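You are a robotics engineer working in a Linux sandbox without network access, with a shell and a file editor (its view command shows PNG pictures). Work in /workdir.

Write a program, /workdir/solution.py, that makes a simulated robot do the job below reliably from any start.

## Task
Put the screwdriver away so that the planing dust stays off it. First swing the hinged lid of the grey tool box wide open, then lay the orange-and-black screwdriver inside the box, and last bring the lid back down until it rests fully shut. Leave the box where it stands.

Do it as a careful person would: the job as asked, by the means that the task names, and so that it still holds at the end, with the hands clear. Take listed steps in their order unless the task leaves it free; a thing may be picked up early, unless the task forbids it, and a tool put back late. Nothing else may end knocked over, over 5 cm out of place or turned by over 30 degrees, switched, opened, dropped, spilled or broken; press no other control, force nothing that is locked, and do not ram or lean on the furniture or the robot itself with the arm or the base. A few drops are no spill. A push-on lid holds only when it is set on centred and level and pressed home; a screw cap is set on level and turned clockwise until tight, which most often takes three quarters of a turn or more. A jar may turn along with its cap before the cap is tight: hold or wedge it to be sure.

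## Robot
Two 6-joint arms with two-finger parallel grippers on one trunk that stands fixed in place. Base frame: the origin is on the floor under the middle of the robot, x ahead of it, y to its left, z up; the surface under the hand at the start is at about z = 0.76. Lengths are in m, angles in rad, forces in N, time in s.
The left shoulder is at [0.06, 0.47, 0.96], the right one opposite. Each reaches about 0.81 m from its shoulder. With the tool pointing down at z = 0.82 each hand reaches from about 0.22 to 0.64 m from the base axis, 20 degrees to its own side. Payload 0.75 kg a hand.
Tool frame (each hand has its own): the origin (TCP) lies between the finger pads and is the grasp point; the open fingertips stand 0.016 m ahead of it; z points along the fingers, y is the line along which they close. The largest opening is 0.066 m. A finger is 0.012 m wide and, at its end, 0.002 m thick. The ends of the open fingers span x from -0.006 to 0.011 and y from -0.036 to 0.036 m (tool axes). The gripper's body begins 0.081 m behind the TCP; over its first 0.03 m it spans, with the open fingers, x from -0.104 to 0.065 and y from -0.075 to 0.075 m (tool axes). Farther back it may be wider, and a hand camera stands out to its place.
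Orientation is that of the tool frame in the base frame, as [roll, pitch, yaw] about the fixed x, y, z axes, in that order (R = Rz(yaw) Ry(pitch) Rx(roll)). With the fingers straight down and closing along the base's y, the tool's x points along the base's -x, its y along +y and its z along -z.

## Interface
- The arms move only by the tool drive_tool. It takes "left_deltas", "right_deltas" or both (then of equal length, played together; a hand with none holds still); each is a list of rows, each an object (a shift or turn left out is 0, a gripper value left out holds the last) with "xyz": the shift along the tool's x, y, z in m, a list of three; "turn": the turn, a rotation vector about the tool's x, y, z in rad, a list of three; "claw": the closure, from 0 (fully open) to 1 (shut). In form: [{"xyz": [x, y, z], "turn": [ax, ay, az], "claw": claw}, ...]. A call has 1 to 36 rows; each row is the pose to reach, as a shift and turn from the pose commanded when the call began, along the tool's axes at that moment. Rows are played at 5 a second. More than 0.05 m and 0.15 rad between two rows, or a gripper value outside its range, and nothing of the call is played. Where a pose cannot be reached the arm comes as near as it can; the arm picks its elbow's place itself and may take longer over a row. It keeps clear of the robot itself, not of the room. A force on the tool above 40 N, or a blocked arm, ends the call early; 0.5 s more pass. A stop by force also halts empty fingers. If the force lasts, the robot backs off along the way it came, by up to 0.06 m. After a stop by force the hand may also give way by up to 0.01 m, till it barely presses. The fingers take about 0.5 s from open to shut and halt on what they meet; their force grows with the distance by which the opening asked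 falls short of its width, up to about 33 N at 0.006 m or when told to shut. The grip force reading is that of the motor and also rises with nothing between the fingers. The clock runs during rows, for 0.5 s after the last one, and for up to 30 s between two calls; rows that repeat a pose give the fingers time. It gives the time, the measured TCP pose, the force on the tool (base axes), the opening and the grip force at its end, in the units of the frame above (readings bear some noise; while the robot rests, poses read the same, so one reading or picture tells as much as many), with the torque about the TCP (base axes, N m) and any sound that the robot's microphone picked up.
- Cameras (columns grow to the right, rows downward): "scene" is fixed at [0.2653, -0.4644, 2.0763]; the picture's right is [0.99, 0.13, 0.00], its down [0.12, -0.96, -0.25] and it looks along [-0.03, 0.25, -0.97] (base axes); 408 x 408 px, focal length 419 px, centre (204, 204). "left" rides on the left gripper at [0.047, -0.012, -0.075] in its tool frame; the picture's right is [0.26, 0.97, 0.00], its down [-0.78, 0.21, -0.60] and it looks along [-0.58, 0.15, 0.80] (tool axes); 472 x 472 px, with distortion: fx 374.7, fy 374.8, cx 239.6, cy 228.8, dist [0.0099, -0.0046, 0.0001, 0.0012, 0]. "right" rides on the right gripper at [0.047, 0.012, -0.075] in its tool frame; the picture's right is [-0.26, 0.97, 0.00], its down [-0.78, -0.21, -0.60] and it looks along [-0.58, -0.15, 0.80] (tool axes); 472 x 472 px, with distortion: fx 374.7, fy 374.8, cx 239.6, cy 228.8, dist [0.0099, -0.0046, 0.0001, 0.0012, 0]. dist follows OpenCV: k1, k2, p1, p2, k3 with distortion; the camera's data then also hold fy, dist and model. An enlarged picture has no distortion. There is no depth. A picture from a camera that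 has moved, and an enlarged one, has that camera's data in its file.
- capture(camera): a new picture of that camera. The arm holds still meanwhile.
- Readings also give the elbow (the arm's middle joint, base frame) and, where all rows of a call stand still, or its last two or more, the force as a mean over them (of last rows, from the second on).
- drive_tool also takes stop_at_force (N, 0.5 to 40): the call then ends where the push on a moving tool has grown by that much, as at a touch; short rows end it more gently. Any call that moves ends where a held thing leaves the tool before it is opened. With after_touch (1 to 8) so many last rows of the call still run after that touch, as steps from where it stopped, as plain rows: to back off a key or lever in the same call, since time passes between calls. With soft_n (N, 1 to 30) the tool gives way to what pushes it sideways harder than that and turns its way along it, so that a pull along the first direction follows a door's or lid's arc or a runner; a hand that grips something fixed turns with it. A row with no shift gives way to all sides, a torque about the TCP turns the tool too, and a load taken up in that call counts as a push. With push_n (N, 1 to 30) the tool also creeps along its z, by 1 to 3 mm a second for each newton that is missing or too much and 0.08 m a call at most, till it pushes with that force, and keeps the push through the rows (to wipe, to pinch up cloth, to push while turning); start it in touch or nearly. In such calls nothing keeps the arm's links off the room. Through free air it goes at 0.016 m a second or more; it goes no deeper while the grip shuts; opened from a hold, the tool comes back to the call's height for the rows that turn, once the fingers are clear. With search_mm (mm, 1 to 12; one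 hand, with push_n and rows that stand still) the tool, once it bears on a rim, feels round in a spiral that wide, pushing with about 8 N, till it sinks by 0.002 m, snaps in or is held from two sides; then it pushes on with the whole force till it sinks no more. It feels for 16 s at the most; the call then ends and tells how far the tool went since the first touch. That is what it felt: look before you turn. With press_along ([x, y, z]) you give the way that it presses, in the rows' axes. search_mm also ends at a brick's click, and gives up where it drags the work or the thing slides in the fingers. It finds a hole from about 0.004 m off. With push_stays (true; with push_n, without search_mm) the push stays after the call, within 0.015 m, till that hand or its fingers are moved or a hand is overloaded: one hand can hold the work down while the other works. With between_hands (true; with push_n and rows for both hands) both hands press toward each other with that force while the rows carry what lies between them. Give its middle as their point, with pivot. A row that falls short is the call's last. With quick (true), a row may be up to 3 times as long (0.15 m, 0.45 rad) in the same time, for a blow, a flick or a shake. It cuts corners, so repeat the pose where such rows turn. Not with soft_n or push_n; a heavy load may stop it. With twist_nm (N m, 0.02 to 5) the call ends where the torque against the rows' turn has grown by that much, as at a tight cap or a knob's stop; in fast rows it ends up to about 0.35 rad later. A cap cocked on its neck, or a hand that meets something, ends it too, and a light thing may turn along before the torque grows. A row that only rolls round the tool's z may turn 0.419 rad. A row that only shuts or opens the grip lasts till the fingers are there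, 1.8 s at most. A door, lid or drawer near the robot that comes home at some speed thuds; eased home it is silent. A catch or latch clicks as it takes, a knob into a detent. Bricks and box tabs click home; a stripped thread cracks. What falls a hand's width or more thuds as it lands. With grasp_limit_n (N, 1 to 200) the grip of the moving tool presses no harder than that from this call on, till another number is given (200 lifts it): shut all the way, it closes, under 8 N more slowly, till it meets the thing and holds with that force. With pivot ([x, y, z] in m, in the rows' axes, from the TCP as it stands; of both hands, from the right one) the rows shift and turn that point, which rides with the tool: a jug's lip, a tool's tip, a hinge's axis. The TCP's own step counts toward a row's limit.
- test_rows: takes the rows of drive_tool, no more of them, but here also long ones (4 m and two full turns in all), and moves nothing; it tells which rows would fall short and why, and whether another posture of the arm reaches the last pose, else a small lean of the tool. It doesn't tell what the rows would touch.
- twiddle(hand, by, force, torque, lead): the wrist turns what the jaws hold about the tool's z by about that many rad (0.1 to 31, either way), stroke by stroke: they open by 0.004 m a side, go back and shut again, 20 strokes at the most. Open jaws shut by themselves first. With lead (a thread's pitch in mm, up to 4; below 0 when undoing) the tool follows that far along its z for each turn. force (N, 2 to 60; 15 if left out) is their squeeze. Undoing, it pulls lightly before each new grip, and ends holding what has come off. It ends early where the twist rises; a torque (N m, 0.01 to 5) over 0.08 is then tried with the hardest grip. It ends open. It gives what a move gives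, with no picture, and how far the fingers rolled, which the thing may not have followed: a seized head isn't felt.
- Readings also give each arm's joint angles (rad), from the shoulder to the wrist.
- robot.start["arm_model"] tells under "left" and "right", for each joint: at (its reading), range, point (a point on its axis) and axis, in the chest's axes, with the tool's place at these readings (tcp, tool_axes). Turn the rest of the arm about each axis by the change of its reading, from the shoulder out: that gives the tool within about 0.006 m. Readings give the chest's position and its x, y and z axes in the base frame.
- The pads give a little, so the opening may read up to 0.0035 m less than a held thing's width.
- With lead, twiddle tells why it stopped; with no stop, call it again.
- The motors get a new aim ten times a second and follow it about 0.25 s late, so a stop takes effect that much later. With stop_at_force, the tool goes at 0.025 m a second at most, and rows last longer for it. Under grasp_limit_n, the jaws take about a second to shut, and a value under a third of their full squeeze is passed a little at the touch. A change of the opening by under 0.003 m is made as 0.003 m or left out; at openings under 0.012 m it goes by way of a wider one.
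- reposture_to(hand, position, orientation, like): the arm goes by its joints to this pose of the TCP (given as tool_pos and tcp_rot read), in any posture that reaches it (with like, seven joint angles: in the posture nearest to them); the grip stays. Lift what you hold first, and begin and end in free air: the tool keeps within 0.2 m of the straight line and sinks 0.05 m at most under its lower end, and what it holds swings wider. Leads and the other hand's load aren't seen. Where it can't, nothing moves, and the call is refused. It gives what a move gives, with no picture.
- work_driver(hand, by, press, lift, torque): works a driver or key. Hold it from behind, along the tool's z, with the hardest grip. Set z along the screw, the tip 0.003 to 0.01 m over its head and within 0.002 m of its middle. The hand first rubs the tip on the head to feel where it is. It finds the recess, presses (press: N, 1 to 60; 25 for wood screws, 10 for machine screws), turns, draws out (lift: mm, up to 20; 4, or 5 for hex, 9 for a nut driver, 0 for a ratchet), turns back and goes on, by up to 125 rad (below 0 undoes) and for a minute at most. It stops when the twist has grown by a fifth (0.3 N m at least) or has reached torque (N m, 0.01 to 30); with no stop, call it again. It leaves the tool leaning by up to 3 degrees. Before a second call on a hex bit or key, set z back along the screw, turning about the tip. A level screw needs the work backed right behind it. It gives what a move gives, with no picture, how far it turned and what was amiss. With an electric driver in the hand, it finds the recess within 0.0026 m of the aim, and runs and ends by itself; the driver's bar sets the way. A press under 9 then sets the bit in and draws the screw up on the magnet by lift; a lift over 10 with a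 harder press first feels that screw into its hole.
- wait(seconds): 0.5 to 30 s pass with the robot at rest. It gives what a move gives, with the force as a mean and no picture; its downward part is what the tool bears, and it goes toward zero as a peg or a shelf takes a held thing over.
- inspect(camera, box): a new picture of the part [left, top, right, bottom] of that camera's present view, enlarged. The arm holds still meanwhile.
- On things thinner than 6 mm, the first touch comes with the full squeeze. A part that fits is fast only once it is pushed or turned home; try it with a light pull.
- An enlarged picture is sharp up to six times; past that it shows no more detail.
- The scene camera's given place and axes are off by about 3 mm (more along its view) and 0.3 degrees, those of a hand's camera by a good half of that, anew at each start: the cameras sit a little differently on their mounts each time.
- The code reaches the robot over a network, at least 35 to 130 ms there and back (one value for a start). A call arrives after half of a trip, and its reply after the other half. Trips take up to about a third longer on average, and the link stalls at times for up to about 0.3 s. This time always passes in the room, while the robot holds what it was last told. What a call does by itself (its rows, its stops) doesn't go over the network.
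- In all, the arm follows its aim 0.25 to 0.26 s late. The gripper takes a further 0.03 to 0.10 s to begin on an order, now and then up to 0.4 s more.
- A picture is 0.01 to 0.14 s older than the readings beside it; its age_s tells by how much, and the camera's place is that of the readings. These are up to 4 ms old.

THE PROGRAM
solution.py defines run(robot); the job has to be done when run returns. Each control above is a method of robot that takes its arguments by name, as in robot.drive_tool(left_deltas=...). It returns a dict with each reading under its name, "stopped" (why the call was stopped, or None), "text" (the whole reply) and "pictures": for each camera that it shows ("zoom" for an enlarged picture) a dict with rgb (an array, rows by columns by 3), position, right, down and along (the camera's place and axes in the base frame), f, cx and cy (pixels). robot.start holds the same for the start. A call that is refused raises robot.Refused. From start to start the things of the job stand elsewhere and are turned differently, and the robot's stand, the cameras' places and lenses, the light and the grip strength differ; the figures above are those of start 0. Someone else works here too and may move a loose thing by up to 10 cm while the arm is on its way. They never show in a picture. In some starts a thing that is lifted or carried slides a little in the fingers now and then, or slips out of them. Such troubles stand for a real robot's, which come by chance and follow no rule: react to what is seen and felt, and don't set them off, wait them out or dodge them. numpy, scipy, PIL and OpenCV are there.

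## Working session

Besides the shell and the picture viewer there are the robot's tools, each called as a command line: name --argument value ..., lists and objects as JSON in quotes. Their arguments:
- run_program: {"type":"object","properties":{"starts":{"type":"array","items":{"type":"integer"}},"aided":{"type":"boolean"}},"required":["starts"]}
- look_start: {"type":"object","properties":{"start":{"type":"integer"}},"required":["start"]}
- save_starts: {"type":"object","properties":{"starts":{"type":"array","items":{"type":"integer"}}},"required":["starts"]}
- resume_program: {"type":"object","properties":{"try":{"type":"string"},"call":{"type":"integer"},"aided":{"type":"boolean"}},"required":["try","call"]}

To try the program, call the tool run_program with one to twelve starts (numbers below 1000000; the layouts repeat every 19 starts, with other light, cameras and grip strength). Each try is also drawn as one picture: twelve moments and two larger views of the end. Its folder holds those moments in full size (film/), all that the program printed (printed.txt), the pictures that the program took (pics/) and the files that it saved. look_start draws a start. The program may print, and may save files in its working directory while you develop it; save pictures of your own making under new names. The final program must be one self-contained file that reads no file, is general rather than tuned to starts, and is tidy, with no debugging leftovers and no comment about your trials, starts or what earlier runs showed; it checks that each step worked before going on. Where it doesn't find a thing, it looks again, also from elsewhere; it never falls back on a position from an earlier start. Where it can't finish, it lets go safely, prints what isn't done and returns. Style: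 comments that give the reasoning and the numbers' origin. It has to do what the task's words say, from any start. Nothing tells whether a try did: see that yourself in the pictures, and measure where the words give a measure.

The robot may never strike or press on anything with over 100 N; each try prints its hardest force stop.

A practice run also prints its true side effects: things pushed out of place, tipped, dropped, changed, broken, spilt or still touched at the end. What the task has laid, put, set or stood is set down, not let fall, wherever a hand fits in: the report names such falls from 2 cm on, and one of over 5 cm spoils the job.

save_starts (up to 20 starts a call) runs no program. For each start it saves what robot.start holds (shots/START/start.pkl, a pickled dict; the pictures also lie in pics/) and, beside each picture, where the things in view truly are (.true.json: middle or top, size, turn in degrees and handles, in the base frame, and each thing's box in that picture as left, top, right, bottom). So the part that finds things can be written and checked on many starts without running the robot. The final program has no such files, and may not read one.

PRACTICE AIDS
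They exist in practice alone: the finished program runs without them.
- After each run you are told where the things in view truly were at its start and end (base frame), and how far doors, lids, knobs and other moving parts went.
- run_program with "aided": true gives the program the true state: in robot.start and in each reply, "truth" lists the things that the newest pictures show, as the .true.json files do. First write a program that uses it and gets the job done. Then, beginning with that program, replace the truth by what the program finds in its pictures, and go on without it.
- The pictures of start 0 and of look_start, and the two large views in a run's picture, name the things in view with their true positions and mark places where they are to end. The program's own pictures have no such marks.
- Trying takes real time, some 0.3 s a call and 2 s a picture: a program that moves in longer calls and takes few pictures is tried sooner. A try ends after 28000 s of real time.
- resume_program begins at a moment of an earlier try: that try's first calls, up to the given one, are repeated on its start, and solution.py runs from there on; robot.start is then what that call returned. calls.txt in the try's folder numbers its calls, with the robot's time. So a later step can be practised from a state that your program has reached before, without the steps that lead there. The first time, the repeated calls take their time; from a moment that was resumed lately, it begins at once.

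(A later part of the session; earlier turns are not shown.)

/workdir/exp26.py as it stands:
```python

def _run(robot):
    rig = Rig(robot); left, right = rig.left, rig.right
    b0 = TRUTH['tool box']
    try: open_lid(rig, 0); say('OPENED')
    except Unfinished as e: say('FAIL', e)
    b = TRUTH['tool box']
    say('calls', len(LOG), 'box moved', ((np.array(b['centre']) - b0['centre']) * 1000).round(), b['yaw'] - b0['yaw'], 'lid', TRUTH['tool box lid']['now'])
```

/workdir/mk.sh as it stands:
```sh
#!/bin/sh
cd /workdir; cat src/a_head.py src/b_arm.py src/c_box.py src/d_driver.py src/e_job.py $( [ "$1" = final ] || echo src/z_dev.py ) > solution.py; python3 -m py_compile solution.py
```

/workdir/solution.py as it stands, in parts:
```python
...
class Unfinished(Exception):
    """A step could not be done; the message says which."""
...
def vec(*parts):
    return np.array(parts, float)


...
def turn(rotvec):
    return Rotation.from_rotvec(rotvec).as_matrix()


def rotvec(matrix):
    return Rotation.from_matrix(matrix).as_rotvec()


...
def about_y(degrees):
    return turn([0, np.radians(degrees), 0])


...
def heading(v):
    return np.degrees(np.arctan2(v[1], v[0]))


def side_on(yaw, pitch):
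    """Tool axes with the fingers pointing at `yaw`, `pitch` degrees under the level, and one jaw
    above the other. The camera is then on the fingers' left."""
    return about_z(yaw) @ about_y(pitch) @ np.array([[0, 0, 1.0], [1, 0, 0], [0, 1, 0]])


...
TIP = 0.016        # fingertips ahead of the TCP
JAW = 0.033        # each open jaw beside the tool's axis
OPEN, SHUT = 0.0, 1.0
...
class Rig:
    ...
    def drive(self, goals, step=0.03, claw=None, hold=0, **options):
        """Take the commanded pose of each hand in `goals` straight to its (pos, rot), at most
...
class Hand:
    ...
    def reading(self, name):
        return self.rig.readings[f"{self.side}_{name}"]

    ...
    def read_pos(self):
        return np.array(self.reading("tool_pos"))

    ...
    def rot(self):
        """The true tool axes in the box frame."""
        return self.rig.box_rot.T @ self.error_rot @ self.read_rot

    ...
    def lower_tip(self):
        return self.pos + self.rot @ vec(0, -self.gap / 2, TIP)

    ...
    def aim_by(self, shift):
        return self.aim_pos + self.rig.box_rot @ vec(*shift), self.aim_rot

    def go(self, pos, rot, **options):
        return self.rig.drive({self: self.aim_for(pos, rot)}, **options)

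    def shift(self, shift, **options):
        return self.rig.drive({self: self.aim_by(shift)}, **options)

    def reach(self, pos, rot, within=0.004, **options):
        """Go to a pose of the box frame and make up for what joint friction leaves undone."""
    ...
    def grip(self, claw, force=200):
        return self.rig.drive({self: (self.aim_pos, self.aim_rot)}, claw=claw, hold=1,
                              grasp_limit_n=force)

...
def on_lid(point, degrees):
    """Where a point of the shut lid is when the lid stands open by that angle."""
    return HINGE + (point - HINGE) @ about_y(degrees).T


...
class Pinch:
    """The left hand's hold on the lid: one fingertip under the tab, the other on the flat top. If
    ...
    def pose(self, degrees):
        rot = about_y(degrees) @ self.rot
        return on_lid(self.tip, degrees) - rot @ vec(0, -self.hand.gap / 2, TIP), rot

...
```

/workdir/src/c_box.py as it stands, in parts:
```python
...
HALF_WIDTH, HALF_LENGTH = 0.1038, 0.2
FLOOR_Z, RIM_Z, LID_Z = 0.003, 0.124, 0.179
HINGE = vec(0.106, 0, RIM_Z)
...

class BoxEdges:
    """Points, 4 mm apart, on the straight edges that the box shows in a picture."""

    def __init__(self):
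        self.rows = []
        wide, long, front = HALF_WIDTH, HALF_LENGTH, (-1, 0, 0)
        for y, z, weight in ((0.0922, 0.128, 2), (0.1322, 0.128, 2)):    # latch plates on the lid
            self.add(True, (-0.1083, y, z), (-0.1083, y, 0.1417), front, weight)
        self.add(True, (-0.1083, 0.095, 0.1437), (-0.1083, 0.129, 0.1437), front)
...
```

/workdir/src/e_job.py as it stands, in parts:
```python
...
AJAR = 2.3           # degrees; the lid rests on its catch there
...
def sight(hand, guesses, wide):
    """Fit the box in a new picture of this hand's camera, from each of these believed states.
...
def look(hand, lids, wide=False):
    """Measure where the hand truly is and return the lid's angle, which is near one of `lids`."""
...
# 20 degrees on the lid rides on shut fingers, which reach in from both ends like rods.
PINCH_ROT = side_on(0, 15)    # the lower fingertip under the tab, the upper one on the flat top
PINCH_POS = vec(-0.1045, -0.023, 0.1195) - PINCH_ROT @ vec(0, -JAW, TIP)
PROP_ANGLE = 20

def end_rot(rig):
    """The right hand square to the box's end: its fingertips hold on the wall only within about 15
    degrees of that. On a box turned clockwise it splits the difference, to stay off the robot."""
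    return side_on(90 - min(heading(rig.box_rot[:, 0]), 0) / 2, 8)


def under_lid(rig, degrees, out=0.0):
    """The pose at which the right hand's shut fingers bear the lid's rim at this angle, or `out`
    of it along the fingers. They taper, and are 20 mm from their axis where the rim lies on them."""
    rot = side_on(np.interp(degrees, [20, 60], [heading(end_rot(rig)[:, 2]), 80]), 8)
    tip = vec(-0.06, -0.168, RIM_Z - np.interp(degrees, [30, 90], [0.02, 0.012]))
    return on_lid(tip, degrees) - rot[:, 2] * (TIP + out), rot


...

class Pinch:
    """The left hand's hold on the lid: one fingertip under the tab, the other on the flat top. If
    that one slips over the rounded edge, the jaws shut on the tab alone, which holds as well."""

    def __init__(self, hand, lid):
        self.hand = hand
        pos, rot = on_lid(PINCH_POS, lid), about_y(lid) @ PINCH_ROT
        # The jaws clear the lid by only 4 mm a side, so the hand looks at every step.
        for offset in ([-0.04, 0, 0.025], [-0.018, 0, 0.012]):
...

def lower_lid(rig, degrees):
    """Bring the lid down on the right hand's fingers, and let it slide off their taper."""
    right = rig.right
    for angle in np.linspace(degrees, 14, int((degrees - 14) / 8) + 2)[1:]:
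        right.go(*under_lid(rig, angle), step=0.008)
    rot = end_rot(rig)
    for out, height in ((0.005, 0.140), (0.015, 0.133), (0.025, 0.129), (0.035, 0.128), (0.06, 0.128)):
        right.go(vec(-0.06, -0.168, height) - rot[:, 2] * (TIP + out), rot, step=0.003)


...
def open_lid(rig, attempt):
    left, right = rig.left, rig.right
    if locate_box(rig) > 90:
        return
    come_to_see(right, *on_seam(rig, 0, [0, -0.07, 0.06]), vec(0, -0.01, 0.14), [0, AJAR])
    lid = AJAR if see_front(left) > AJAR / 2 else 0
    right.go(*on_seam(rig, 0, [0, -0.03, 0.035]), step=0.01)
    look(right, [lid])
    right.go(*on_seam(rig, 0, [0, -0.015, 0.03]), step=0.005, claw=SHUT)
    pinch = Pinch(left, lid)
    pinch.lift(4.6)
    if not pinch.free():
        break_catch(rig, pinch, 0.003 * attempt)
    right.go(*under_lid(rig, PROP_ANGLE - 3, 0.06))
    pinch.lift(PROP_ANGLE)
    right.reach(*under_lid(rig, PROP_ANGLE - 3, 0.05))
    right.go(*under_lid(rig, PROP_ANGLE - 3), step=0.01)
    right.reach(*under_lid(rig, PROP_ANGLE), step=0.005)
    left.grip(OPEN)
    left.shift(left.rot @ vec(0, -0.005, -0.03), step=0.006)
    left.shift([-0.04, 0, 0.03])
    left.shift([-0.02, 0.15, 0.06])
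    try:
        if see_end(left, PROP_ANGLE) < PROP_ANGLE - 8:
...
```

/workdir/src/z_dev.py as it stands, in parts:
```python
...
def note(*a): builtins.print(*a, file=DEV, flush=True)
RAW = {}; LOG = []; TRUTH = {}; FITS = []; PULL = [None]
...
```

```bash
cd /workdir && sed -n '/^2[3-9] /,$p' runs/040_start2/dev.txt | cut -c1-220; echo; sed -n '/^2[3-9] /,$p' runs/040_start13/dev.txt | cut -c1-220
```

```text
23 __init__ l [-110  -25  155] p15 lag [7 0 5] F [-6  9  5] g66.0 | box [0.366, 0.057] -86 t0 lid -0.0
   .. 24 sight score 101 share 0.74 [-1.8  0.6  0. ] [ 0.   0.  -0.2] lid -0.0 (-0.0)
25 __init__ l [-109  -25  155] p15 lag [8 0 5] F [-7  8  5] g66.0 | box [0.368, 0.057] -85 t0 lid -0.0
   .. 26 sight score 98 share 0.73 [-2.9  0.8  0.2] [ 0.  -0.1 -0.3] lid -0.0 (-0.0)
27 __init__ l [-111  -24  155] p15 lag [6 1 5] F [-7  4  3] g56.1 | box [0.371, 0.057] -85 t0 lid -0.0
28 lift l [-106  -26  155] p15 lag [ 4  2 16] F [ -2 -17  -9] g56.1 | box [0.371, 0.057] -85 t0 lid 0.0
29 lift l [-108  -22  156] p16 lag [ 2 -1 26] F [  0 -22 -14] g56.1 | box [0.371, 0.06] -86 t0 lid 0.1
30 lift l [-107  -21  159] p17 lag [ 1 -5 35] F [  0 -18 -18] g56.1 | box [0.371, 0.06] -86 t1 lid 0.1
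31 lift l [-106  -22  167] p17 lag [-1 -7 38] F [  1 -11 -20] g55.4 | box [0.369, 0.059] -86 t3 lid 0.1
32 lift l [-108  -25  172] p18 lag [-2 -7 38] F [  1  -1 -19] g55.2 | box [0.365, 0.057] -85 t5 lid 0.1
   .. 33 sight score 83 share 0.74 [ -8.1   1.6 -17.6] [-0.1 -5.   0.1] lid 0.0 (0.1)
34 break_catch r [ -70 -222  152] p33 lag [-1  8  6] F [-11 -13   5] g0.0 | box [0.364, 0.058] -86 t5 lid 0.1
35 break_catch r [ -67 -220  152] p33 lag [-4 13  7] F [ -7 -24   4] g0.0 | box [0.365, 0.06] -86 t5 lid 0.0
36 break_catch l [-107  -21  173] p19 lag [ -2 -11  38] F [ -1   0 -16] g55.2 r [ -66 -218  151] p33 lag [-5 11  5] F [ -6 -21   8] g0.0 | box [0.365, 0.061] -86 t5 lid 0.1
37 break_catch l [-107  -20  172] p19 lag [ -2 -11  38] F [ -2   1 -17] g55.2 r [ -66 -217  150] p32 lag [-5 11  2] F [ -9 -21  10] g0.0 | box [0.366, 0.062] -86 t5 lid 0.1
38 break_catch l [-107  -19  172] p19 lag [ -2 -12  39] F [ -2   1 -18] g55.2 r [ -65 -216  149] p32 lag [-6 10  0] F [ -7 -21  12] g0.0 | box [0.367, 0.063] -86 t4 lid 0.1
39 break_catch l [-109  -28  188] p18 lag [ 0 -3 22] F [-1  2  1] g0.0 r [ -72 -208  143] p32 lag [1 3 3] F [-1 -1  2] g0.0 | box [0.373, 0.069] -88 t0 lid -0.0
   !! 39 stopped in row 2 (left hand): the held thing left the tool; the commanded pose is now the measured one
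FAIL the fingers have no hold on the lid
calls 39 box moved [ 9. 12.  1.] -2.0 lid -0.0

23 __init__ l [-109  -25  153] p15 lag [8 0 7] F [-6  9  4] g66.0 | box [0.374, 0.025] -90 t0 lid -0.0
   .. 24 sight score 99 share 0.73 [-1.1  0.7  0.1] [-0.  -0.  -0.2] lid 0.0 (-0.0)
25 __init__ l [-106  -24  153] p15 lag [8 0 7] F [-7  6  4] g66.0 | box [0.377, 0.025] -90 t0 lid -0.0
   .. 26 sight score 101 share 0.75 [-3.3 -0.2 -0. ] [ 0.1  0.1 -0.3] lid 0.0 (-0.0)
27 __init__ l [-109  -25  155] p15 lag [7 1 5] F [-6  4  5] g56.0 | box [0.38, 0.024] -90 t0 lid -0.0
28 lift l [-105  -26  155] p15 lag [ 5  2 16] F [-4 -3 -4] g55.9 | box [0.38, 0.024] -90 t0 lid -0.0
29 lift l [-105  -24  156] p16 lag [ 4  0 26] F [ -1 -21 -13] g56.0 | box [0.38, 0.026] -90 t0 lid 0.1
30 lift l [-104  -23  158] p17 lag [ 1 -2 35] F [  0 -16 -16] g56.0 | box [0.38, 0.026] -90 t1 lid 0.1
31 lift l [-104  -22  164] p17 lag [-1 -5 40] F [  0 -13 -19] g55.6 | box [0.378, 0.027] -90 t3 lid 0.1
32 lift l [-105  -25  171] p19 lag [-1 -5 40] F [  2 -11 -18] g55.3 | box [0.374, 0.024] -90 t5 lid 0.1
   .. 33 sight score 87 share 0.77 [ -7.5   0.9 -16.7] [-0.2 -4.9 -0.1] lid 0.0 (0.1)
34 break_catch r [ -73 -218  155] p32 lag [2 4 5] F [-11  -9   2] g0.0 | box [0.373, 0.024] -90 t5 lid 0.1
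35 break_catch r [ -72 -216  154] p32 lag [0 8 5] F [-10 -20   4] g0.0 | box [0.374, 0.026] -90 t5 lid 0.0
36 break_catch l [-103  -22  173] p19 lag [-3 -8 38] F [ -1  -7 -15] g55.1 r [ -71 -215  151] p32 lag [0 8 5] F [ -4 -18   6] g0.0 | box [0.374, 0.027] -90 t5 lid 0.0
37 break_catch l [-103  -22  174] p19 lag [-3 -8 38] F [  0  -5 -15] g55.1 r [ -71 -214  151] p32 lag [-1  8  3] F [ -6 -17   8] g0.0 | box [0.374, 0.027] -90 t5 lid 0.1
38 break_catch l [-103  -21  173] p19 lag [-4 -9 38] F [  1  -5 -16] g55.2 r [ -69 -213  150] p32 lag [-2  7  1] F [ -5 -15  11] g0.0 | box [0.375, 0.028] -90 t5 lid 0.1
39 break_catch l [-102  -19  173] p19 lag [ -4 -11  39] F [  0  -3 -16] g55.3 r [ -69 -212  149] p32 lag [-3  7 -2] F [ -5 -17  12] g0.0 | box [0.377, 0.029] -90 t5 lid 0.1
40 break_catch l [-101  -18  171] p19 lag [ -5 -12  40] F [  1  -2 -17] g55.3 r [ -68 -211  148] p31 lag [-3  6 -4] F [ -5 -16  15] g0.0 | box [0.378, 0.031] -90 t4 lid 0.2
41 break_catch l [-104  -24  180] p18 lag [-2 -6 31] F [  0   1 -10] g54.3 r [ -72 -207  141] p32 lag [1 3 1] F [-4 -4  4] g0.0 | box [0.38, 0.027] -90 t0 lid 6.8
42 break_catch l [-106  -26  184] p18 lag [ 0 -4 27] F [0 4 1] g7.8 r [ -72 -206  139] p31 lag [ 1  2 -1] F [0 2 3] g0.0 | box [0.38, 0.026] -90 t0 lid 13.8
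   !! 42 stopped in row 2 (left hand): the held thing left the tool; the commanded pose is now the measured one
43 break_catch r [ -72 -209  138] p32 lag [ 0 -2  5] F [10  7 -7] g0.0 | box [0.38, 0.026] -90 t0 lid 13.8
44 break_catch r [ -71 -245  148] p31 lag [-1 -1  5] F [11  6 -7] g0.0 | box [0.38, 0.026] -90 t0 lid 13.8
   .. 45 sight score 18 share 0.62 [1.8 0.8 8.4] [-0.2 13.3  0.5] lid 16.3 (13.8)
46 open_lid r [ -59 -243  171] p8 lag [-1 -1 -2] F [2 3 6] g0.0 | box [0.38, 0.026] -90 t0 lid 13.7
47 lift l [-107  -25  182] p30 lag [ 5  0 16] F [ -3  -3 -10] g8.2 | box [0.38, 0.026] -90 t0 lid 12.4
48 lift l [-105  -25  190] p29 lag [ 5  0 19] F [ -3  -1 -10] g8.0 | box [0.38, 0.026] -90 t0 lid 14.6
49 lift l [-102  -25  201] p31 lag [ 6  0 19] F [ -4  -2 -10] g7.8 | box [0.38, 0.026] -90 t0 lid 17.6
50 lift l [-99 -25 206] p34 lag [ 6  0 20] F [-4 -1 -8] g7.9 | box [0.38, 0.026] -90 t0 lid 18.9
51 open_lid r [ -61 -234  164] p8 lag [ 2  0 -3] F [-9 -4  6] g0.0 | box [0.38, 0.026] -90 t0 lid 19.0
52 open_lid r [ -60 -185  155] p8 lag [ 3  1 -2] F [-9 -7  6] g0.0 | box [0.38, 0.026] -90 t0 lid 19.2
53 open_lid r [ -56 -183  155] p9 lag [2 1 7] F [-5 -3 -8] g0.0 | box [0.381, 0.026] -90 t0 lid 19.3
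54 open_lid r [ -56 -183  162] p8 lag [1 0 9] F [  6   1 -13] g0.0 | box [0.381, 0.026] -90 t0 lid 19.5
55 open_lid l [-97 -25 209] p34 lag [ 4  0 16] F [-2 -4 -6] g65.9 | box [0.381, 0.026] -90 t0 lid 19.9
56 open_lid l [-120  -24  223] p34 lag [ 0  0 15] F [ 1 -1 -8] g66.0 | box [0.381, 0.026] -90 t0 lid 19.8
57 open_lid l [-161  -26  253] p34 lag [ 0  2 15] F [ 1 -1 -7] g66.0 | box [0.381, 0.026] -90 t0 lid 19.8
58 open_lid l [-181  121  326] p34 lag [0 5 3] F [  0 -13   1] g66.0 | box [0.381, 0.026] -90 t0 lid 19.8
59 swing_to l [-83 341 304] p12 lag [-101 -221   30] F [12  2 -2] g66.0 | box [0.381, 0.026] -90 t0 lid 19.8
60 come_to_see l [-88 312 188] p12 lag [ 1 -3 -2] F [2 3 6] g66.0 | box [0.381, 0.026] -90 t0 lid 19.9
   .. 61 sight score 98 share 0.77 [-0.   2.9 -3.8] [ 0.5 -4.8 -0.3] lid 19.8 (19.9)
62 open_lid l [ 89 279 308] p9 lag [ 3 -5  5] F [-13   0   0] g0.0 | box [0.381, 0.026] -90 t0 lid 19.9
63 open_lid l [115 178 299] p8 lag [ 1 -2  7] F [-13   4   1] g0.0 | box [0.381, 0.026] -90 t0 lid 19.9
64 open_lid r [ -51 -184  181] p8 lag [ 2  0 13] F [  3   1 -15] g0.0 | box [0.381, 0.026] -90 t0 lid 25.3
65 open_lid r [ -40 -185  208] p8 lag [ 2  2 14] F [ -1  -4 -13] g0.0 | box [0.381, 0.026] -90 t0 lid 34.3
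66 open_lid r [ -29 -183  228] p8 lag [ 3  1 15] F [ -2  -2 -12] g0.0 | box [0.381, 0.026] -90 t0 lid 41.9
67 open_lid r [ -13 -183  246] p8 lag [ 2  0 13] F [ -3  -1 -10] g0.0 | box [0.381, 0.026] -90 t0 lid 49.3
68 open_lid r [   2 -182  258] p8 lag [ 2 -1 14] F [ -2  -2 -11] g0.0 | box [0.381, 0.026] -90 t0 lid 55.1
69 carry_lid l [131 178 299] p8 lag [2 1 7] F [-15   1   0] g0.0 r [  21 -185  274] p7 lag [ 3  0 12] F [-4 -1 -9] g0.0 | box [0.381, 0.026] -90 t0 lid 62.4
70 carry_lid l [157 180 292] p8 lag [2 1 7] F [-16   0   0] g0.0 r [  43 -184  293] p7 lag [3 0 1] F [-13  -4   0] g0.0 | box [0.381, 0.026] -90 t0 lid 71.8
71 carry_lid l [182 182 284] p8 lag [ 0 -1  7] F [-16   2   2] g0.0 r [  68 -183  288] p8 lag [2 0 2] F [-14  -3   1] g0.0 | box [0.381, 0.025] -89 t0 lid 90.9
72 carry_lid l [201 184 272] p8 lag [ 0 -4  6] F [-16   2   2] g0.0 r [  91 -184  292] p8 lag [2 0 2] F [-14  -3   1] g0.0 | box [0.381, 0.025] -89 t0 lid 97.5
73 carry_lid l [221 183 255] p8 lag [-1 -6  7] F [-17   3   2] g0.0 r [  92 -184  293] p8 lag [2 0 2] F [-15  -3   0] g0.0 | box [0.381, 0.025] -89 t0 lid 105.0
74 carry_lid l [230 176 241] p8 lag [ 2 -1  8] F [-19   5   2] g0.0 r [  92 -184  293] p8 lag [1 1 1] F [-7 -2  2] g0.0 | box [0.381, 0.025] -89 t0 lid 105.0
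75 open_lid l [219 273 238] p8 lag [-4  3 27] F [20 -2 -5] g0.0 r [  78 -280  300] p8 lag [-3  0  7] F [15  3 -2] g0.0 | box [0.381, 0.025] -89 t0 lid 105.0
76 open_lid l [-89 312 201] p12 lag [0 1 6] F [10  1 -8] g65.9 | box [0.381, 0.025] -89 t0 lid 105.0
   .. 77 sight score 77 share 0.67 [-7.1  0.9  5.3] [0.3 1.6 0.9] lid 106.3 (105.0)
OPENED
calls 77 box moved [8. 0. 1.] 1.0 lid 105.0
```

```bash
cd /workdir && cat >> src/z_dev.py <<'EOF'
REL = [False]
_check = Pinch.check
def _chk(self):
    h = self.hand
    if REL[0] and hasattr(self, 'tip') and h.gap > 0.05:
        lid = TRUTH['tool box lid']['now']; lid = lid if lid > 1 else 0
        st = RAW['sight'](h, [np.r_[self.pose(lid)[0] - h.pos, rotvec(self.pose(lid)[1] @ h.rot.T), lid]], False)
        if st is not None:
            p, R = h.pos + st[:3], turn(st[3:6]) @ h.rot
            p, R = on_lid(p, -st[6]), about_y(-st[6]) @ R
            lo, hi = (p + R @ vec(0, s * h.gap / 2, TIP) for s in (-1, 1))
            note('      REL lower', (lo * 1000).round(1), 'upper', (hi * 1000).round(1), 'pitch %.1f yaw %.1f roll %.1f' % (-np.degrees(np.arcsin(R[2, 2])), heading(R[:, 2]), np.degrees(np.arcsin(R[2, 0]))), 'T', h.reading('wrist_torque'), 'grip', h.reading('gripper_force'))
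    _check(self)
Pinch.check = _chk
EOF
sed -i 's/^    b0 = TRUTH/    REL[0] = True\n    b0 = TRUTH/' exp26.py; ./mk.sh; cat exp26.py >> solution.py
```

```text
(no output)
```

run_program --starts '[2]' --aided true

```text
start 2: the program ran to its end; ended at 49 s after 51 calls; force stops 0; side effects: tool box lid is still touched; picture: runs/041_start2/film.png
truly, at the start (base frame, m): tool box lid middle [0.363, 0.057, 0.927], turned to -0.0 degrees (shut 0.0, open 105.0); cross screwdriver middle [0.422, -0.384, 0.775], turned -98.0 degrees; tool box middle [0.364, 0.057, 0.821], turned -86.0 degrees
truly, at the end (base frame, m): tool box lid middle [0.374, 0.069, 0.927], turned to -0.0 degrees (shut 0.0, open 105.0); cross screwdriver middle [0.422, -0.384, 0.775], turned -98.0 degrees; tool box middle [0.375, 0.069, 0.822], turned -88.0 degrees
truly, parts that move: tool box lid turns from 0 (shut) to 105 (open) degrees: -0 at the start, -0 to 0.2 on the way, -0 at the end
FAIL the fingers have no hold on the lid
calls 51 box moved [11. 12.  1.] -2.0 lid -0.0
```

```bash
cd /workdir && sed -n '/^2[3-9] /,$p' runs/041_start2/dev.txt | head -50 | cut -c1-220
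```

```text
23 __init__ l [-111  -22  152] p15 lag [ 7 -1  6] F [-8  7  4] g66.0 | box [0.365, 0.057] -86 t0 lid -0.0
   .. 24 sight score 107 share 0.77 [-0.9  0.4  0.1] [-0.   0.1 -0.1] lid -0.0 (-0.0)
25 __init__ l [-109  -23  152] p15 lag [7 0 6] F [-7  4  5] g66.0 | box [0.367, 0.057] -85 t0 lid -0.0
   .. 26 sight score 108 share 0.78 [-2.5  0.3  0.3] [ 0.   0.  -0.2] lid -0.0 (-0.0)
27 __init__ l [-111  -23  155] p14 lag [6 1 4] F [-7  4  6] g56.5 | box [0.37, 0.056] -85 t0 lid -0.0
28 lift l [-108  -24  155] p15 lag [ 5  2 14] F [ -4 -17  -5] g56.1 | box [0.37, 0.057] -85 t0 lid -0.0
      REL lower [-105.6  -22.8  124. ] upper [-91.4 -23.3 178.2] pitch 14.7 yaw -1.3 roll 0.2 T [-0.18, -0.99, 0.29] grip 28.0
30 lift l [-107  -22  156] p16 lag [ 3  0 24] F [ -1 -18 -14] g56.1 | box [0.371, 0.058] -86 t0 lid 0.0
      REL lower [-106.5  -22.1  124.1] upper [-91.5 -23.1 178.2] pitch 15.4 yaw -0.1 roll 1.0 T [-0.27, -0.9, 0.13] grip 28.8
32 lift l [-106  -20  159] p17 lag [ 1 -3 33] F [  1 -14 -18] g56.1 | box [0.371, 0.06] -86 t1 lid 0.1
      REL lower [-106.3  -22.2  124.1] upper [-91.5 -23.4 178.2] pitch 15.3 yaw 0.5 roll 1.2 T [-0.31, -0.52, 0.15] grip 28.7
34 lift l [-106  -21  165] p17 lag [-1 -6 37] F [  1 -12 -18] g55.4 | box [0.37, 0.059] -86 t3 lid 0.1
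      REL lower [-106.3  -21.9  124.2] upper [-92.9 -22.6 178. ] pitch 14.0 yaw 0.2 roll 0.7 T [-0.14, -0.36, 0.32] grip 27.3
36 lift l [-107  -23  171] p18 lag [-2 -7 38] F [  2  -2 -18] g55.2 | box [0.366, 0.057] -86 t5 lid 0.1
      REL lower [-106.1  -22.   124.2] upper [-93.3 -22.6 177.9] pitch 13.4 yaw -0.6 roll 0.5 T [-0.16, -0.53, 0.27] grip 25.6
   .. 38 sight score 88 share 0.76 [ -8.2   0.7 -16.6] [-0.1 -4.9  0.4] lid -0.0 (0.1)
39 break_catch r [ -69 -222  153] p33 lag [-1  7  6] F [-10 -14   4] g0.0 | box [0.365, 0.058] -86 t5 lid 0.1
40 break_catch r [ -68 -219  152] p33 lag [-3 12  7] F [ -8 -23   5] g0.0 | box [0.365, 0.06] -86 t5 lid 0.0
41 break_catch l [-107  -19  172] p19 lag [ -2 -10  37] F [ -1   0 -17] g55.2 r [ -67 -218  150] p33 lag [-4 11  6] F [ -5 -21   7] g0.0 | box [0.366, 0.06] -86 t5 lid 0.1
      REL lower [-107.   -23.1  124.4] upper [-93.8 -23.2 178. ] pitch 13.8 yaw 1.2 roll 0.4 T [-0.16, -0.34, -0.13] grip 25.7
43 break_catch l [-107  -19  172] p19 lag [ -2 -11  38] F [  0   2 -17] g55.2 r [ -67 -217  150] p33 lag [-5 11  3] F [ -5 -20   9] g0.0 | box [0.367, 0.061] -87 t5 lid 0.1
      REL lower [-107.3  -23.1  124.4] upper [-93.7 -23.2 177.9] pitch 14.2 yaw 1.5 roll 0.4 T [-0.26, -0.37, -0.15] grip 26.5
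45 break_catch l [-106  -18  171] p19 lag [ -2 -12  38] F [ -1   2 -17] g55.4 r [ -66 -216  149] p32 lag [-5 10  1] F [ -7 -20  11] g0.0 | box [0.368, 0.062] -87 t4 lid 0.1
      REL lower [-107.6  -23.7  124.7] upper [-93.8 -23.7 178.3] pitch 14.4 yaw 1.7 roll 0.5 T [-0.09, -0.52, 0.04] grip 26.8
47 break_catch l [-106  -16  170] p19 lag [ -3 -13  39] F [ -1  -3 -19] g55.4 r [ -65 -215  148] p32 lag [-6  9 -1] F [ -6 -20  12] g0.0 | box [0.369, 0.064] -87 t4 lid 0.1
      REL lower [-108.4  -24.2  124.9] upper [-93.9 -24.3 178.4] pitch 15.1 yaw 2.3 roll 0.6 T [0.01, -0.52, 0.21] grip 26.6
49 break_catch l [-106  -16  170] p19 lag [ -3 -14  40] F [  0   0 -19] g55.2 r [ -65 -213  147] p32 lag [-5  8 -3] F [ -4 -17  15] g0.0 | box [0.371, 0.065] -88 t4 lid 0.2
      REL lower [-109.7  -24.9  124.7] upper [-94.6 -24.8 177.8] pitch 15.8 yaw 3.6 roll 0.8 T [0.13, -0.45, 0.27] grip 26.4
51 break_catch l [-109  -25  187] p18 lag [ 0 -4 24] F [-1  3  0] g0.0 r [ -72 -207  141] p32 lag [1 3 0] F [0 0 1] g0.0 | box [0.375, 0.069] -88 t0 lid -0.0
   !! 51 stopped in row 1 (left hand): the held thing left the tool; the commanded pose is now the measured one
FAIL the fingers have no hold on the lid
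calls 51 box moved [11. 12.  1.] -2.0 lid -0.0
```

```bash
cd /workdir
python3 - <<'EOF'
s=open('src/e_job.py').read()
a=s.index("class Pinch:"); b=s.index("def lower_lid(")
new='''def hook_tab(hand, lid):
    """Put the lower fingertip under the tab, and return its place as on the shut lid."""
    pos, rot = on_lid(HOOK_POS, lid), HOOK_ROT
    for offset in ([-0.04, 0, 0.025], [-0.018, 0, 0.012]):
        hand.go(pos + offset, rot, step=0.01)
        look(hand, [lid])
    for _ in range(4):    # the jaws clear tab and top by only 6 mm each
        hand.go(pos + [-0.014, 0, 0], rot, step=0.004)
        look(hand, [lid])
        if hand.pos[2] < pos[2] + 0.002:
            break
    # The tab is 6 mm deep and the camera judges depth to 3 mm, so the hand goes on until it sees
    # the box give way.
    untouched = hand.error_pos
    hand.shift([pos[0] - 0.001 - hand.pos[0], 0, 0], step=0.004)
    for _ in range(8):
        look(hand, [lid])
        if (untouched - hand.error_pos) @ hand.rig.box_rot[:, 0] > 0.0015 or hand.pos[0] > pos[0] + 0.007:
            break
        hand.shift([0.003, 0, 0], step=0.004)
    return vec(*on_lid(hand.lower_tip, -lid)[:2], TAB_Z)


def tab_angle(hand):
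    """By how many degrees the tab has come up, be it with the lid alone or with the whole box."""
    return np.degrees(np.arcsin((hand.lower_tip[2] - TAB_Z) / (HINGE[0] + HALF_WIDTH)))


def move_tab(hand, tip, degrees, tipping):
    """Take the tab to this angle, on the arc of the tipping box or on that of the lid. The arm
    sticks and then starts, so it is asked for little at a time, from where it has got to."""
    way = np.sign(degrees - tab_angle(hand))
    for _ in range(20):
        now = tab_angle(hand)
        if way * (degrees - now) < 0.6:
            return
        goal, rot = np.clip(degrees, now - 3, now + 3), about_y(max(now - 6, 0)) @ HOOK_ROT
        place = tipped(tip, goal) if tipping else on_lid(tip, goal)
        hand.go(place - rot @ vec(0, -hand.gap / 2, TIP), rot, step=0.004)
    raise Unfinished("the tab did not follow the hand")


def on_seam(rig, degrees, offset):
    """The right hand's pose with its fingertips next to the seam, near the front of the box's end,
    when the box is tipped back by this angle."""
    rot = about_y(degrees) @ side_on(heading(end_rot(rig)[:, 2]), 32)
    return tipped(vec(-0.074, -HALF_LENGTH, RIM_Z) + offset, degrees) - rot[:, 2] * TIP, rot


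def lid_is_free(rig):
    """Whether the right camera sees the lid clear of its catch, under the raised tab."""
    right, risen = rig.right, tab_angle(rig.left)
    states = [(0, risen), (1.5, risen - 1.5), (risen - 1.5, 0), (risen + 1.5, 0), (0, 0)]
    state = sight(right, [np.r_[tipped(right.pos, -tilt) - right.pos, 0, -np.radians(tilt), 0, lid]
                          for lid, tilt in states], False)
    return state is not None and state[6] > AJAR + 0.5


def break_catch(rig, harder):
    """A catch of over 7 N lets the box tip rather than open. The right fingertips then slide down
    its end, catch on the body's rim in the seam and push the body back onto the table. The left
    hand only holds still, so the friction in its joints works for it."""
    left, right = rig.left, rig.right
    tilt = tab_angle(left)
    right.go(*on_seam(rig, tilt, [0, -0.015, 0.02]), step=0.006, claw=SHUT)
    right.go(*on_seam(rig, tilt, [0, -0.002, 0.01]), step=0.004)
    # Pushed sideways, the box swings about its back corner, away from the left hand.
    rig.drive({right: right.aim_by([0, 0.006 + harder, 0]), left: left.aim_by([0.003, 0, 0])}, step=0.003)
    for _ in range(18):
        sunk = np.clip(tilt - tab_angle(left), 0, 2)
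        whole = rig.drive({right: right.aim_by([0, 0.0005, -0.003]),
                           left: left.aim_by([0.0005, 0, 0.002 * sunk])}, step=0.003)
        if not whole or (right.pos + TIP * right.rot[:, 2])[2] < RIM_Z + 0.008:
            break
    right.shift([0, -0.005, max(right.read_pos[2] - right.aim_pos[2], 0) + 0.004], step=0.004)
    right.shift([0, -0.035, 0.01], step=0.006)
    right.go(*on_seam(rig, 0, END_LOOK), claw=OPEN)


'''
s=s[:a]+new+s[b:]
a=s.index("    right.go(*on_seam(rig, 0, [0, -0.03, 0.035])"); b=s.index("    right.reach(*under_lid(rig, PROP_ANGLE - 3, 0.05))")
new='''    right.go(*on_seam(rig, 0, END_LOOK), step=0.01)
    look(right, [lid])
    tip = hook_tab(left, lid)
    move_tab(left, tip, 4.8, tipping=not lid)
    if not lid_is_free(rig):
        left.grip(SHUT)
        if not 0.005 < left.gap < 0.012:
            raise Unfinished("the fingers did not get hold of the tab")
        move_tab(left, tip, 5.5, tipping=True)
        break_catch(rig, 0.003 * attempt)
        if not lid_is_free(rig):
            raise Unfinished("the lid's catch did not give")
    else:
        tip = on_lid(left.lower_tip, -tab_angle(left))
    move_tab(left, tip, PROP_ANGLE, tipping=False)
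    if look(right, [PROP_ANGLE, AJAR]) < PROP_ANGLE - 6:
        raise Unfinished("the lid slipped off the finger")
    right.go(*under_lid(rig, PROP_ANGLE - 3, 0.06), claw=SHUT)
'''
s=s[:a]+new+s[b:]
a=s.index("PINCH_ROT = "); b=s.index("PROP_ANGLE = 20")
s=s[:a]+'''TAB_Z = 0.1253    # its underside
HOOK_ROT = side_on(0, 6)    # any flatter, and the gripper meets the robot's platform
HOOK_POS = vec(-HALF_WIDTH, -0.02, TAB_Z - 0.0055) - HOOK_ROT @ vec(0, -JAW, TIP)
END_LOOK = vec(0, -0.045, 0.04)
'''+s[b:]
s=s.replace("PINCH_POS","HOOK_POS").replace("PINCH_ROT","HOOK_ROT")
open('src/e_job.py','w').write(s)
s=open('src/c_box.py').read()
s=s.replace('''class BoxEdges:''','''def tipped(point, degrees):
    """Where a point of the box is when the box is tipped back on the edge of its foot."""
    edge = vec(0.098, 0, 0)
    return edge + (point - edge) @ about_y(degrees).T


class BoxEdges:''')
open('src/c_box.py','w').write(s)
s=open('src/z_dev.py').read()
s=s[:s.index("REL = [False]")]
open('src/z_dev.py','w').write(s)
EOF
sed -i '/REL/d' exp26.py; ./mk.sh; cat exp26.py >> solution.py
```

```text
(no output)
```

run_program --starts '[2,13,0]' --aided true

```text
start 2: the program ran to its end; ended at 108 s after 80 calls; force stops 0; side effects: none; picture: runs/042_start2/film.png
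truly, at the start (base frame, m): tool box lid middle [0.363, 0.057, 0.927], turned to -0.0 degrees (shut 0.0, open 105.0); cross screwdriver middle [0.422, -0.384, 0.775], turned -98.0 degrees; tool box middle [0.364, 0.057, 0.821], turned -86.0 degrees
truly, at the end (base frame, m): tool box lid middle [0.539, 0.059, 0.977], turned to 105.0 degrees (shut 0.0, open 105.0); cross screwdriver middle [0.422, -0.384, 0.775], turned -98.0 degrees; tool box middle [0.364, 0.054, 0.822], turned -88.0 degrees; taped cord splice middle [0.651, -0.448, 0.767], turned 138.0 degrees
truly, parts that move: tool box lid turns from 0 (shut) to 105 (open) degrees: -0 at the start, -0 to 105 on the way, 105 at the end
OPENED
calls 80 box moved [ 0. -3.  1.] -2.0 lid 105.0

start 13: the program ran to its end; ended at 45 s after 38 calls; force stops 0; side effects: none; picture: runs/042_start13/film.png
truly, at the start (base frame, m): tool box lid middle [0.372, 0.025, 0.927], turned to -0.0 degrees (shut 0.0, open 105.0); cross screwdriver middle [0.307, -0.29, 0.775], turned 64.0 degrees; tool box middle [0.373, 0.025, 0.821], turned -90.0 degrees
truly, at the end (base frame, m): tool box lid middle [0.385, 0.02, 0.927], turned to -0.0 degrees (shut 0.0, open 105.0); cross screwdriver middle [0.307, -0.29, 0.775], turned 64.0 degrees; tool box middle [0.386, 0.02, 0.821], turned -89.0 degrees; taped cord splice middle [0.651, -0.398, 0.767], turned 138.0 degrees
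truly, parts that move: tool box lid turns from 0 (shut) to 105 (open) degrees: -0 at the start, -0 to 0.1 on the way, -0 at the end
FAIL the lid slipped off the finger
calls 38 box moved [13. -5.  0.] 1.0 lid -0.0

start 0: the program ran to its end; ended at 37 s after 29 calls; force stops 0; side effects: none; picture: runs/042_start0/film.png
truly, at the start (base frame, m): tool box lid middle [0.334, 0.026, 0.927], turned to -0.0 degrees (shut 0.0, open 105.0); cross screwdriver middle [0.409, -0.5, 0.775], turned -123.0 degrees; tool box middle [0.335, 0.026, 0.821], turned -100.0 degrees
truly, at the end (base frame, m): tool box lid middle [0.348, 0.022, 0.931], turned to 2.3 degrees (shut 0.0, open 105.0); cross screwdriver middle [0.409, -0.5, 0.775], turned -123.0 degrees; tool box middle [0.347, 0.022, 0.822], turned -98.0 degrees
truly, parts that move: tool box lid turns from 0 (shut) to 105 (open) degrees: -0 at the start, -0 to 2.3 on the way, 2.3 at the end
FAIL the fingers did not get hold of the tab
calls 29 box moved [12. -4.  1.] 2.0 lid 2.3
```

```bash
cd /workdir && for s in 2 13 0; do echo == $s; sed -n '/^1[5-9] /,/open_lid l/p' runs/042_start$s/dev.txt | cut -c1-200; done
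```

```text
== 2
16 hook_tab l [-118  -19  151] p6 lag [ 2 -2  6] F [-2  2  3] g66.0 | box [0.364, 0.057] -86 t0 lid -0.0
   .. 17 sight score 84 share 0.62 [-1.7 -0.6 -1.2] [-0.2 -0.6  0.6] lid 0.0 (-0.0)
18 move_tab l [-120  -19  149] p5 lag [ 3 -2 18] F [ -4 -16  -8] g66.0 | box [0.364, 0.057] -86 t0 lid -0.0
19 move_tab l [-120  -20  155] p6 lag [ 3 -1 23] F [ -3 -11 -10] g66.0 | box [0.364, 0.057] -86 t0 lid -0.0
20 move_tab l [-118  -19  158] p7 lag [ 6 -1 31] F [ -3 -18 -17] g66.0 | box [0.365, 0.058] -86 t0 lid 0.0
21 move_tab l [-112  -19  165] p6 lag [ 4 -2 34] F [ -2 -16 -17] g66.0 | box [0.369, 0.058] -86 t2 lid 0.0
22 move_tab l [-108  -17  172] p6 lag [ 3 -4 37] F [ -1  -7 -18] g66.0 | box [0.371, 0.058] -86 t4 lid 0.0
23 move_tab l [-107  -18  175] p6 lag [ 1 -5 39] F [  0  -8 -18] g66.0 | box [0.372, 0.058] -86 t5 lid 0.1
   .. 24 sight score 52 share 0.68 [-16.1   0.5 -19.7] [-0.3 -6.4 -0.1] lid 0.0 (0.1)
25 open_lid l [-104  -18  178] p6 lag [-1 -6 36] F [  1 -15 -11] g7.9 | box [0.365, 0.057] -86 t15 lid 0.1
== 13
16 hook_tab l [-118  -19  152] p6 lag [ 2 -1  5] F [-2  5  3] g66.0 | box [0.373, 0.025] -90 t0 lid -0.0
   .. 17 sight score 93 share 0.66 [-0.8  0.7 -0.3] [-0.2  0.   0.2] lid 0.0 (-0.0)
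18 hook_tab l [-117  -18  151] p6 lag [ 3 -1  5] F [-2  5  5] g66.0 | box [0.373, 0.025] -90 t0 lid -0.0
   .. 19 sight score 89 share 0.64 [-0.5  0.3 -0.3] [-0.1 -0.3  0. ] lid 0.0 (-0.0)
20 hook_tab l [-117  -19  150] p6 lag [6 0 6] F [-6  2  4] g65.9 | box [0.373, 0.025] -90 t0 lid -0.0
   .. 21 sight score 87 share 0.63 [-0.1 -1.4 -0.2] [-0.  -0.2  0.2] lid 0.0 (-0.0)
22 hook_tab l [-116  -21  150] p5 lag [7 1 6] F [-5 -1  3] g65.9 | box [0.374, 0.025] -90 t0 lid -0.0
   .. 23 sight score 86 share 0.64 [-1.8  2.3  0.2] [-0.   0.2 -0.2] lid 0.0 (-0.0)
24 move_tab l [-117  -19  150] p6 lag [ 8  1 17] F [-7 -8 -5] g66.0 | box [0.375, 0.025] -90 t0 lid -0.0
25 move_tab l [-114  -17  152] p6 lag [ 6  0 27] F [ -6  -3 -10] g66.0 | box [0.378, 0.025] -90 t0 lid -0.0
26 move_tab l [-112  -17  157] p6 lag [ 3 -2 32] F [ -2  -3 -14] g66.0 | box [0.379, 0.026] -90 t0 lid 0.0
27 move_tab l [-112  -17  159] p7 lag [ 2 -3 41] F [ -1  -3 -18] g66.0 | box [0.379, 0.026] -90 t0 lid 0.1
28 move_tab l [-107  -18  169] p6 lag [-1 -4 41] F [  2 -17 -20] g66.0 | box [0.381, 0.025] -90 t3 lid 0.1
29 move_tab l [-107  -19  174] p6 lag [ 0 -4 43] F [  0 -12 -19] g66.0 | box [0.38, 0.025] -90 t4 lid 0.1
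30 move_tab l [-106  -20  179] p6 lag [-1 -3 41] F [ -2 -20 -19] g66.0 | box [0.379, 0.024] -89 t6 lid 0.1
   .. 31 sight score 57 share 0.59 [-12.4   3.6 -12.9] [ 0.2 -4.  -0.4] lid 3.1 (0.1)
32 move_tab l [-105  -19  186] p6 lag [-1 -4 44] F [  1  -9 -20] g66.0 | box [0.378, 0.024] -90 t8 lid 0.1
33 move_tab l [-102  -19  197] p7 lag [-1 -5 43] F [  1  -5 -19] g66.0 | box [0.374, 0.023] -90 t12 lid 0.1
34 move_tab l [-99 -21 206] p10 lag [ 0 -4 44] F [  0  -1 -19] g66.0 | box [0.371, 0.022] -90 t14 lid 0.1
35 move_tab l [-94 -22 215] p13 lag [ 0 -2 44] F [  1  -7 -19] g66.0 | box [0.369, 0.02] -90 t17 lid 0.1
36 move_tab l [-91 -22 225] p15 lag [ 0  0 43] F [  1  -8 -18] g66.0 | box [0.369, 0.02] -90 t20 lid 0.1
37 move_tab l [-89 -22 249] p16 lag [ 2  2 26] F [-1 -1 -7] g66.0 | box [0.386, 0.02] -89 t0 lid -0.0
   .. 38 sight score 42 share 0.59 [-5.   3.7  1.8] [0.4 1.  1.2] lid 1.1 (-0.0)
FAIL the lid slipped off the finger
calls 38 box moved [13. -5.  0.] 1.0 lid -0.0
== 0
16 hook_tab l [-119  -21  153] p6 lag [ 2 -4  5] F [-3 15  6] g65.9 | box [0.335, 0.026] -100 t0 lid -0.0
   .. 17 sight score 90 share 0.65 [0.2 0.4 0.1] [ 0.  -0.2 -0.1] lid 0.0 (-0.0)
18 hook_tab l [-118  -21  153] p5 lag [ 5 -4  6] F [-5 15  6] g65.9 | box [0.335, 0.026] -100 t0 lid -0.0
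   .. 19 sight score 93 share 0.66 [-0.   0.2 -0.1] [0.  0.1 0. ] lid 0.0 (-0.0)
20 hook_tab l [-116  -22  153] p6 lag [ 6 -2  5] F [-3 14  4] g66.0 | box [0.338, 0.025] -99 t0 lid -0.0
   .. 21 sight score 92 share 0.67 [-3.5  1.2 -0.1] [ 0.  -0.1 -0.4] lid 0.0 (-0.0)
22 move_tab l [-117  -22  153] p6 lag [ 7 -1 16] F [-6  6 -4] g66.0 | box [0.339, 0.025] -99 t0 lid -0.0
23 move_tab l [-114  -21  156] p6 lag [ 5 -2 24] F [ -4  -7 -13] g66.0 | box [0.342, 0.025] -99 t0 lid 0.0
24 move_tab l [-112  -19  160] p7 lag [ 2 -3 31] F [ -2 -16 -19] g66.0 | box [0.344, 0.025] -99 t1 lid 0.1
25 move_tab l [-109  -19  166] p6 lag [ 0 -5 35] F [  0 -12 -20] g66.0 | box [0.345, 0.025] -100 t2 lid 0.1
26 move_tab l [-108  -20  174] p6 lag [ 0 -7 38] F [  1  -1 -20] g66.0 | box [0.343, 0.025] -99 t4 lid 0.1
27 move_tab l [-107  -22  178] p6 lag [ 0 -6 36] F [  0  -6 -19] g66.0 | box [0.342, 0.024] -99 t6 lid 0.1
   .. 28 sight score 50 share 0.55 [-10.1   0.9 -16.2] [ 0.6 -4.5  0.5] lid 2.2 (0.1)
29 open_lid l [-108  -26  192] p5 lag [ 2 -2 22] F [ 0  0 -8] g0.0 | box [0.347, 0.022] -98 t0 lid 2.3
```

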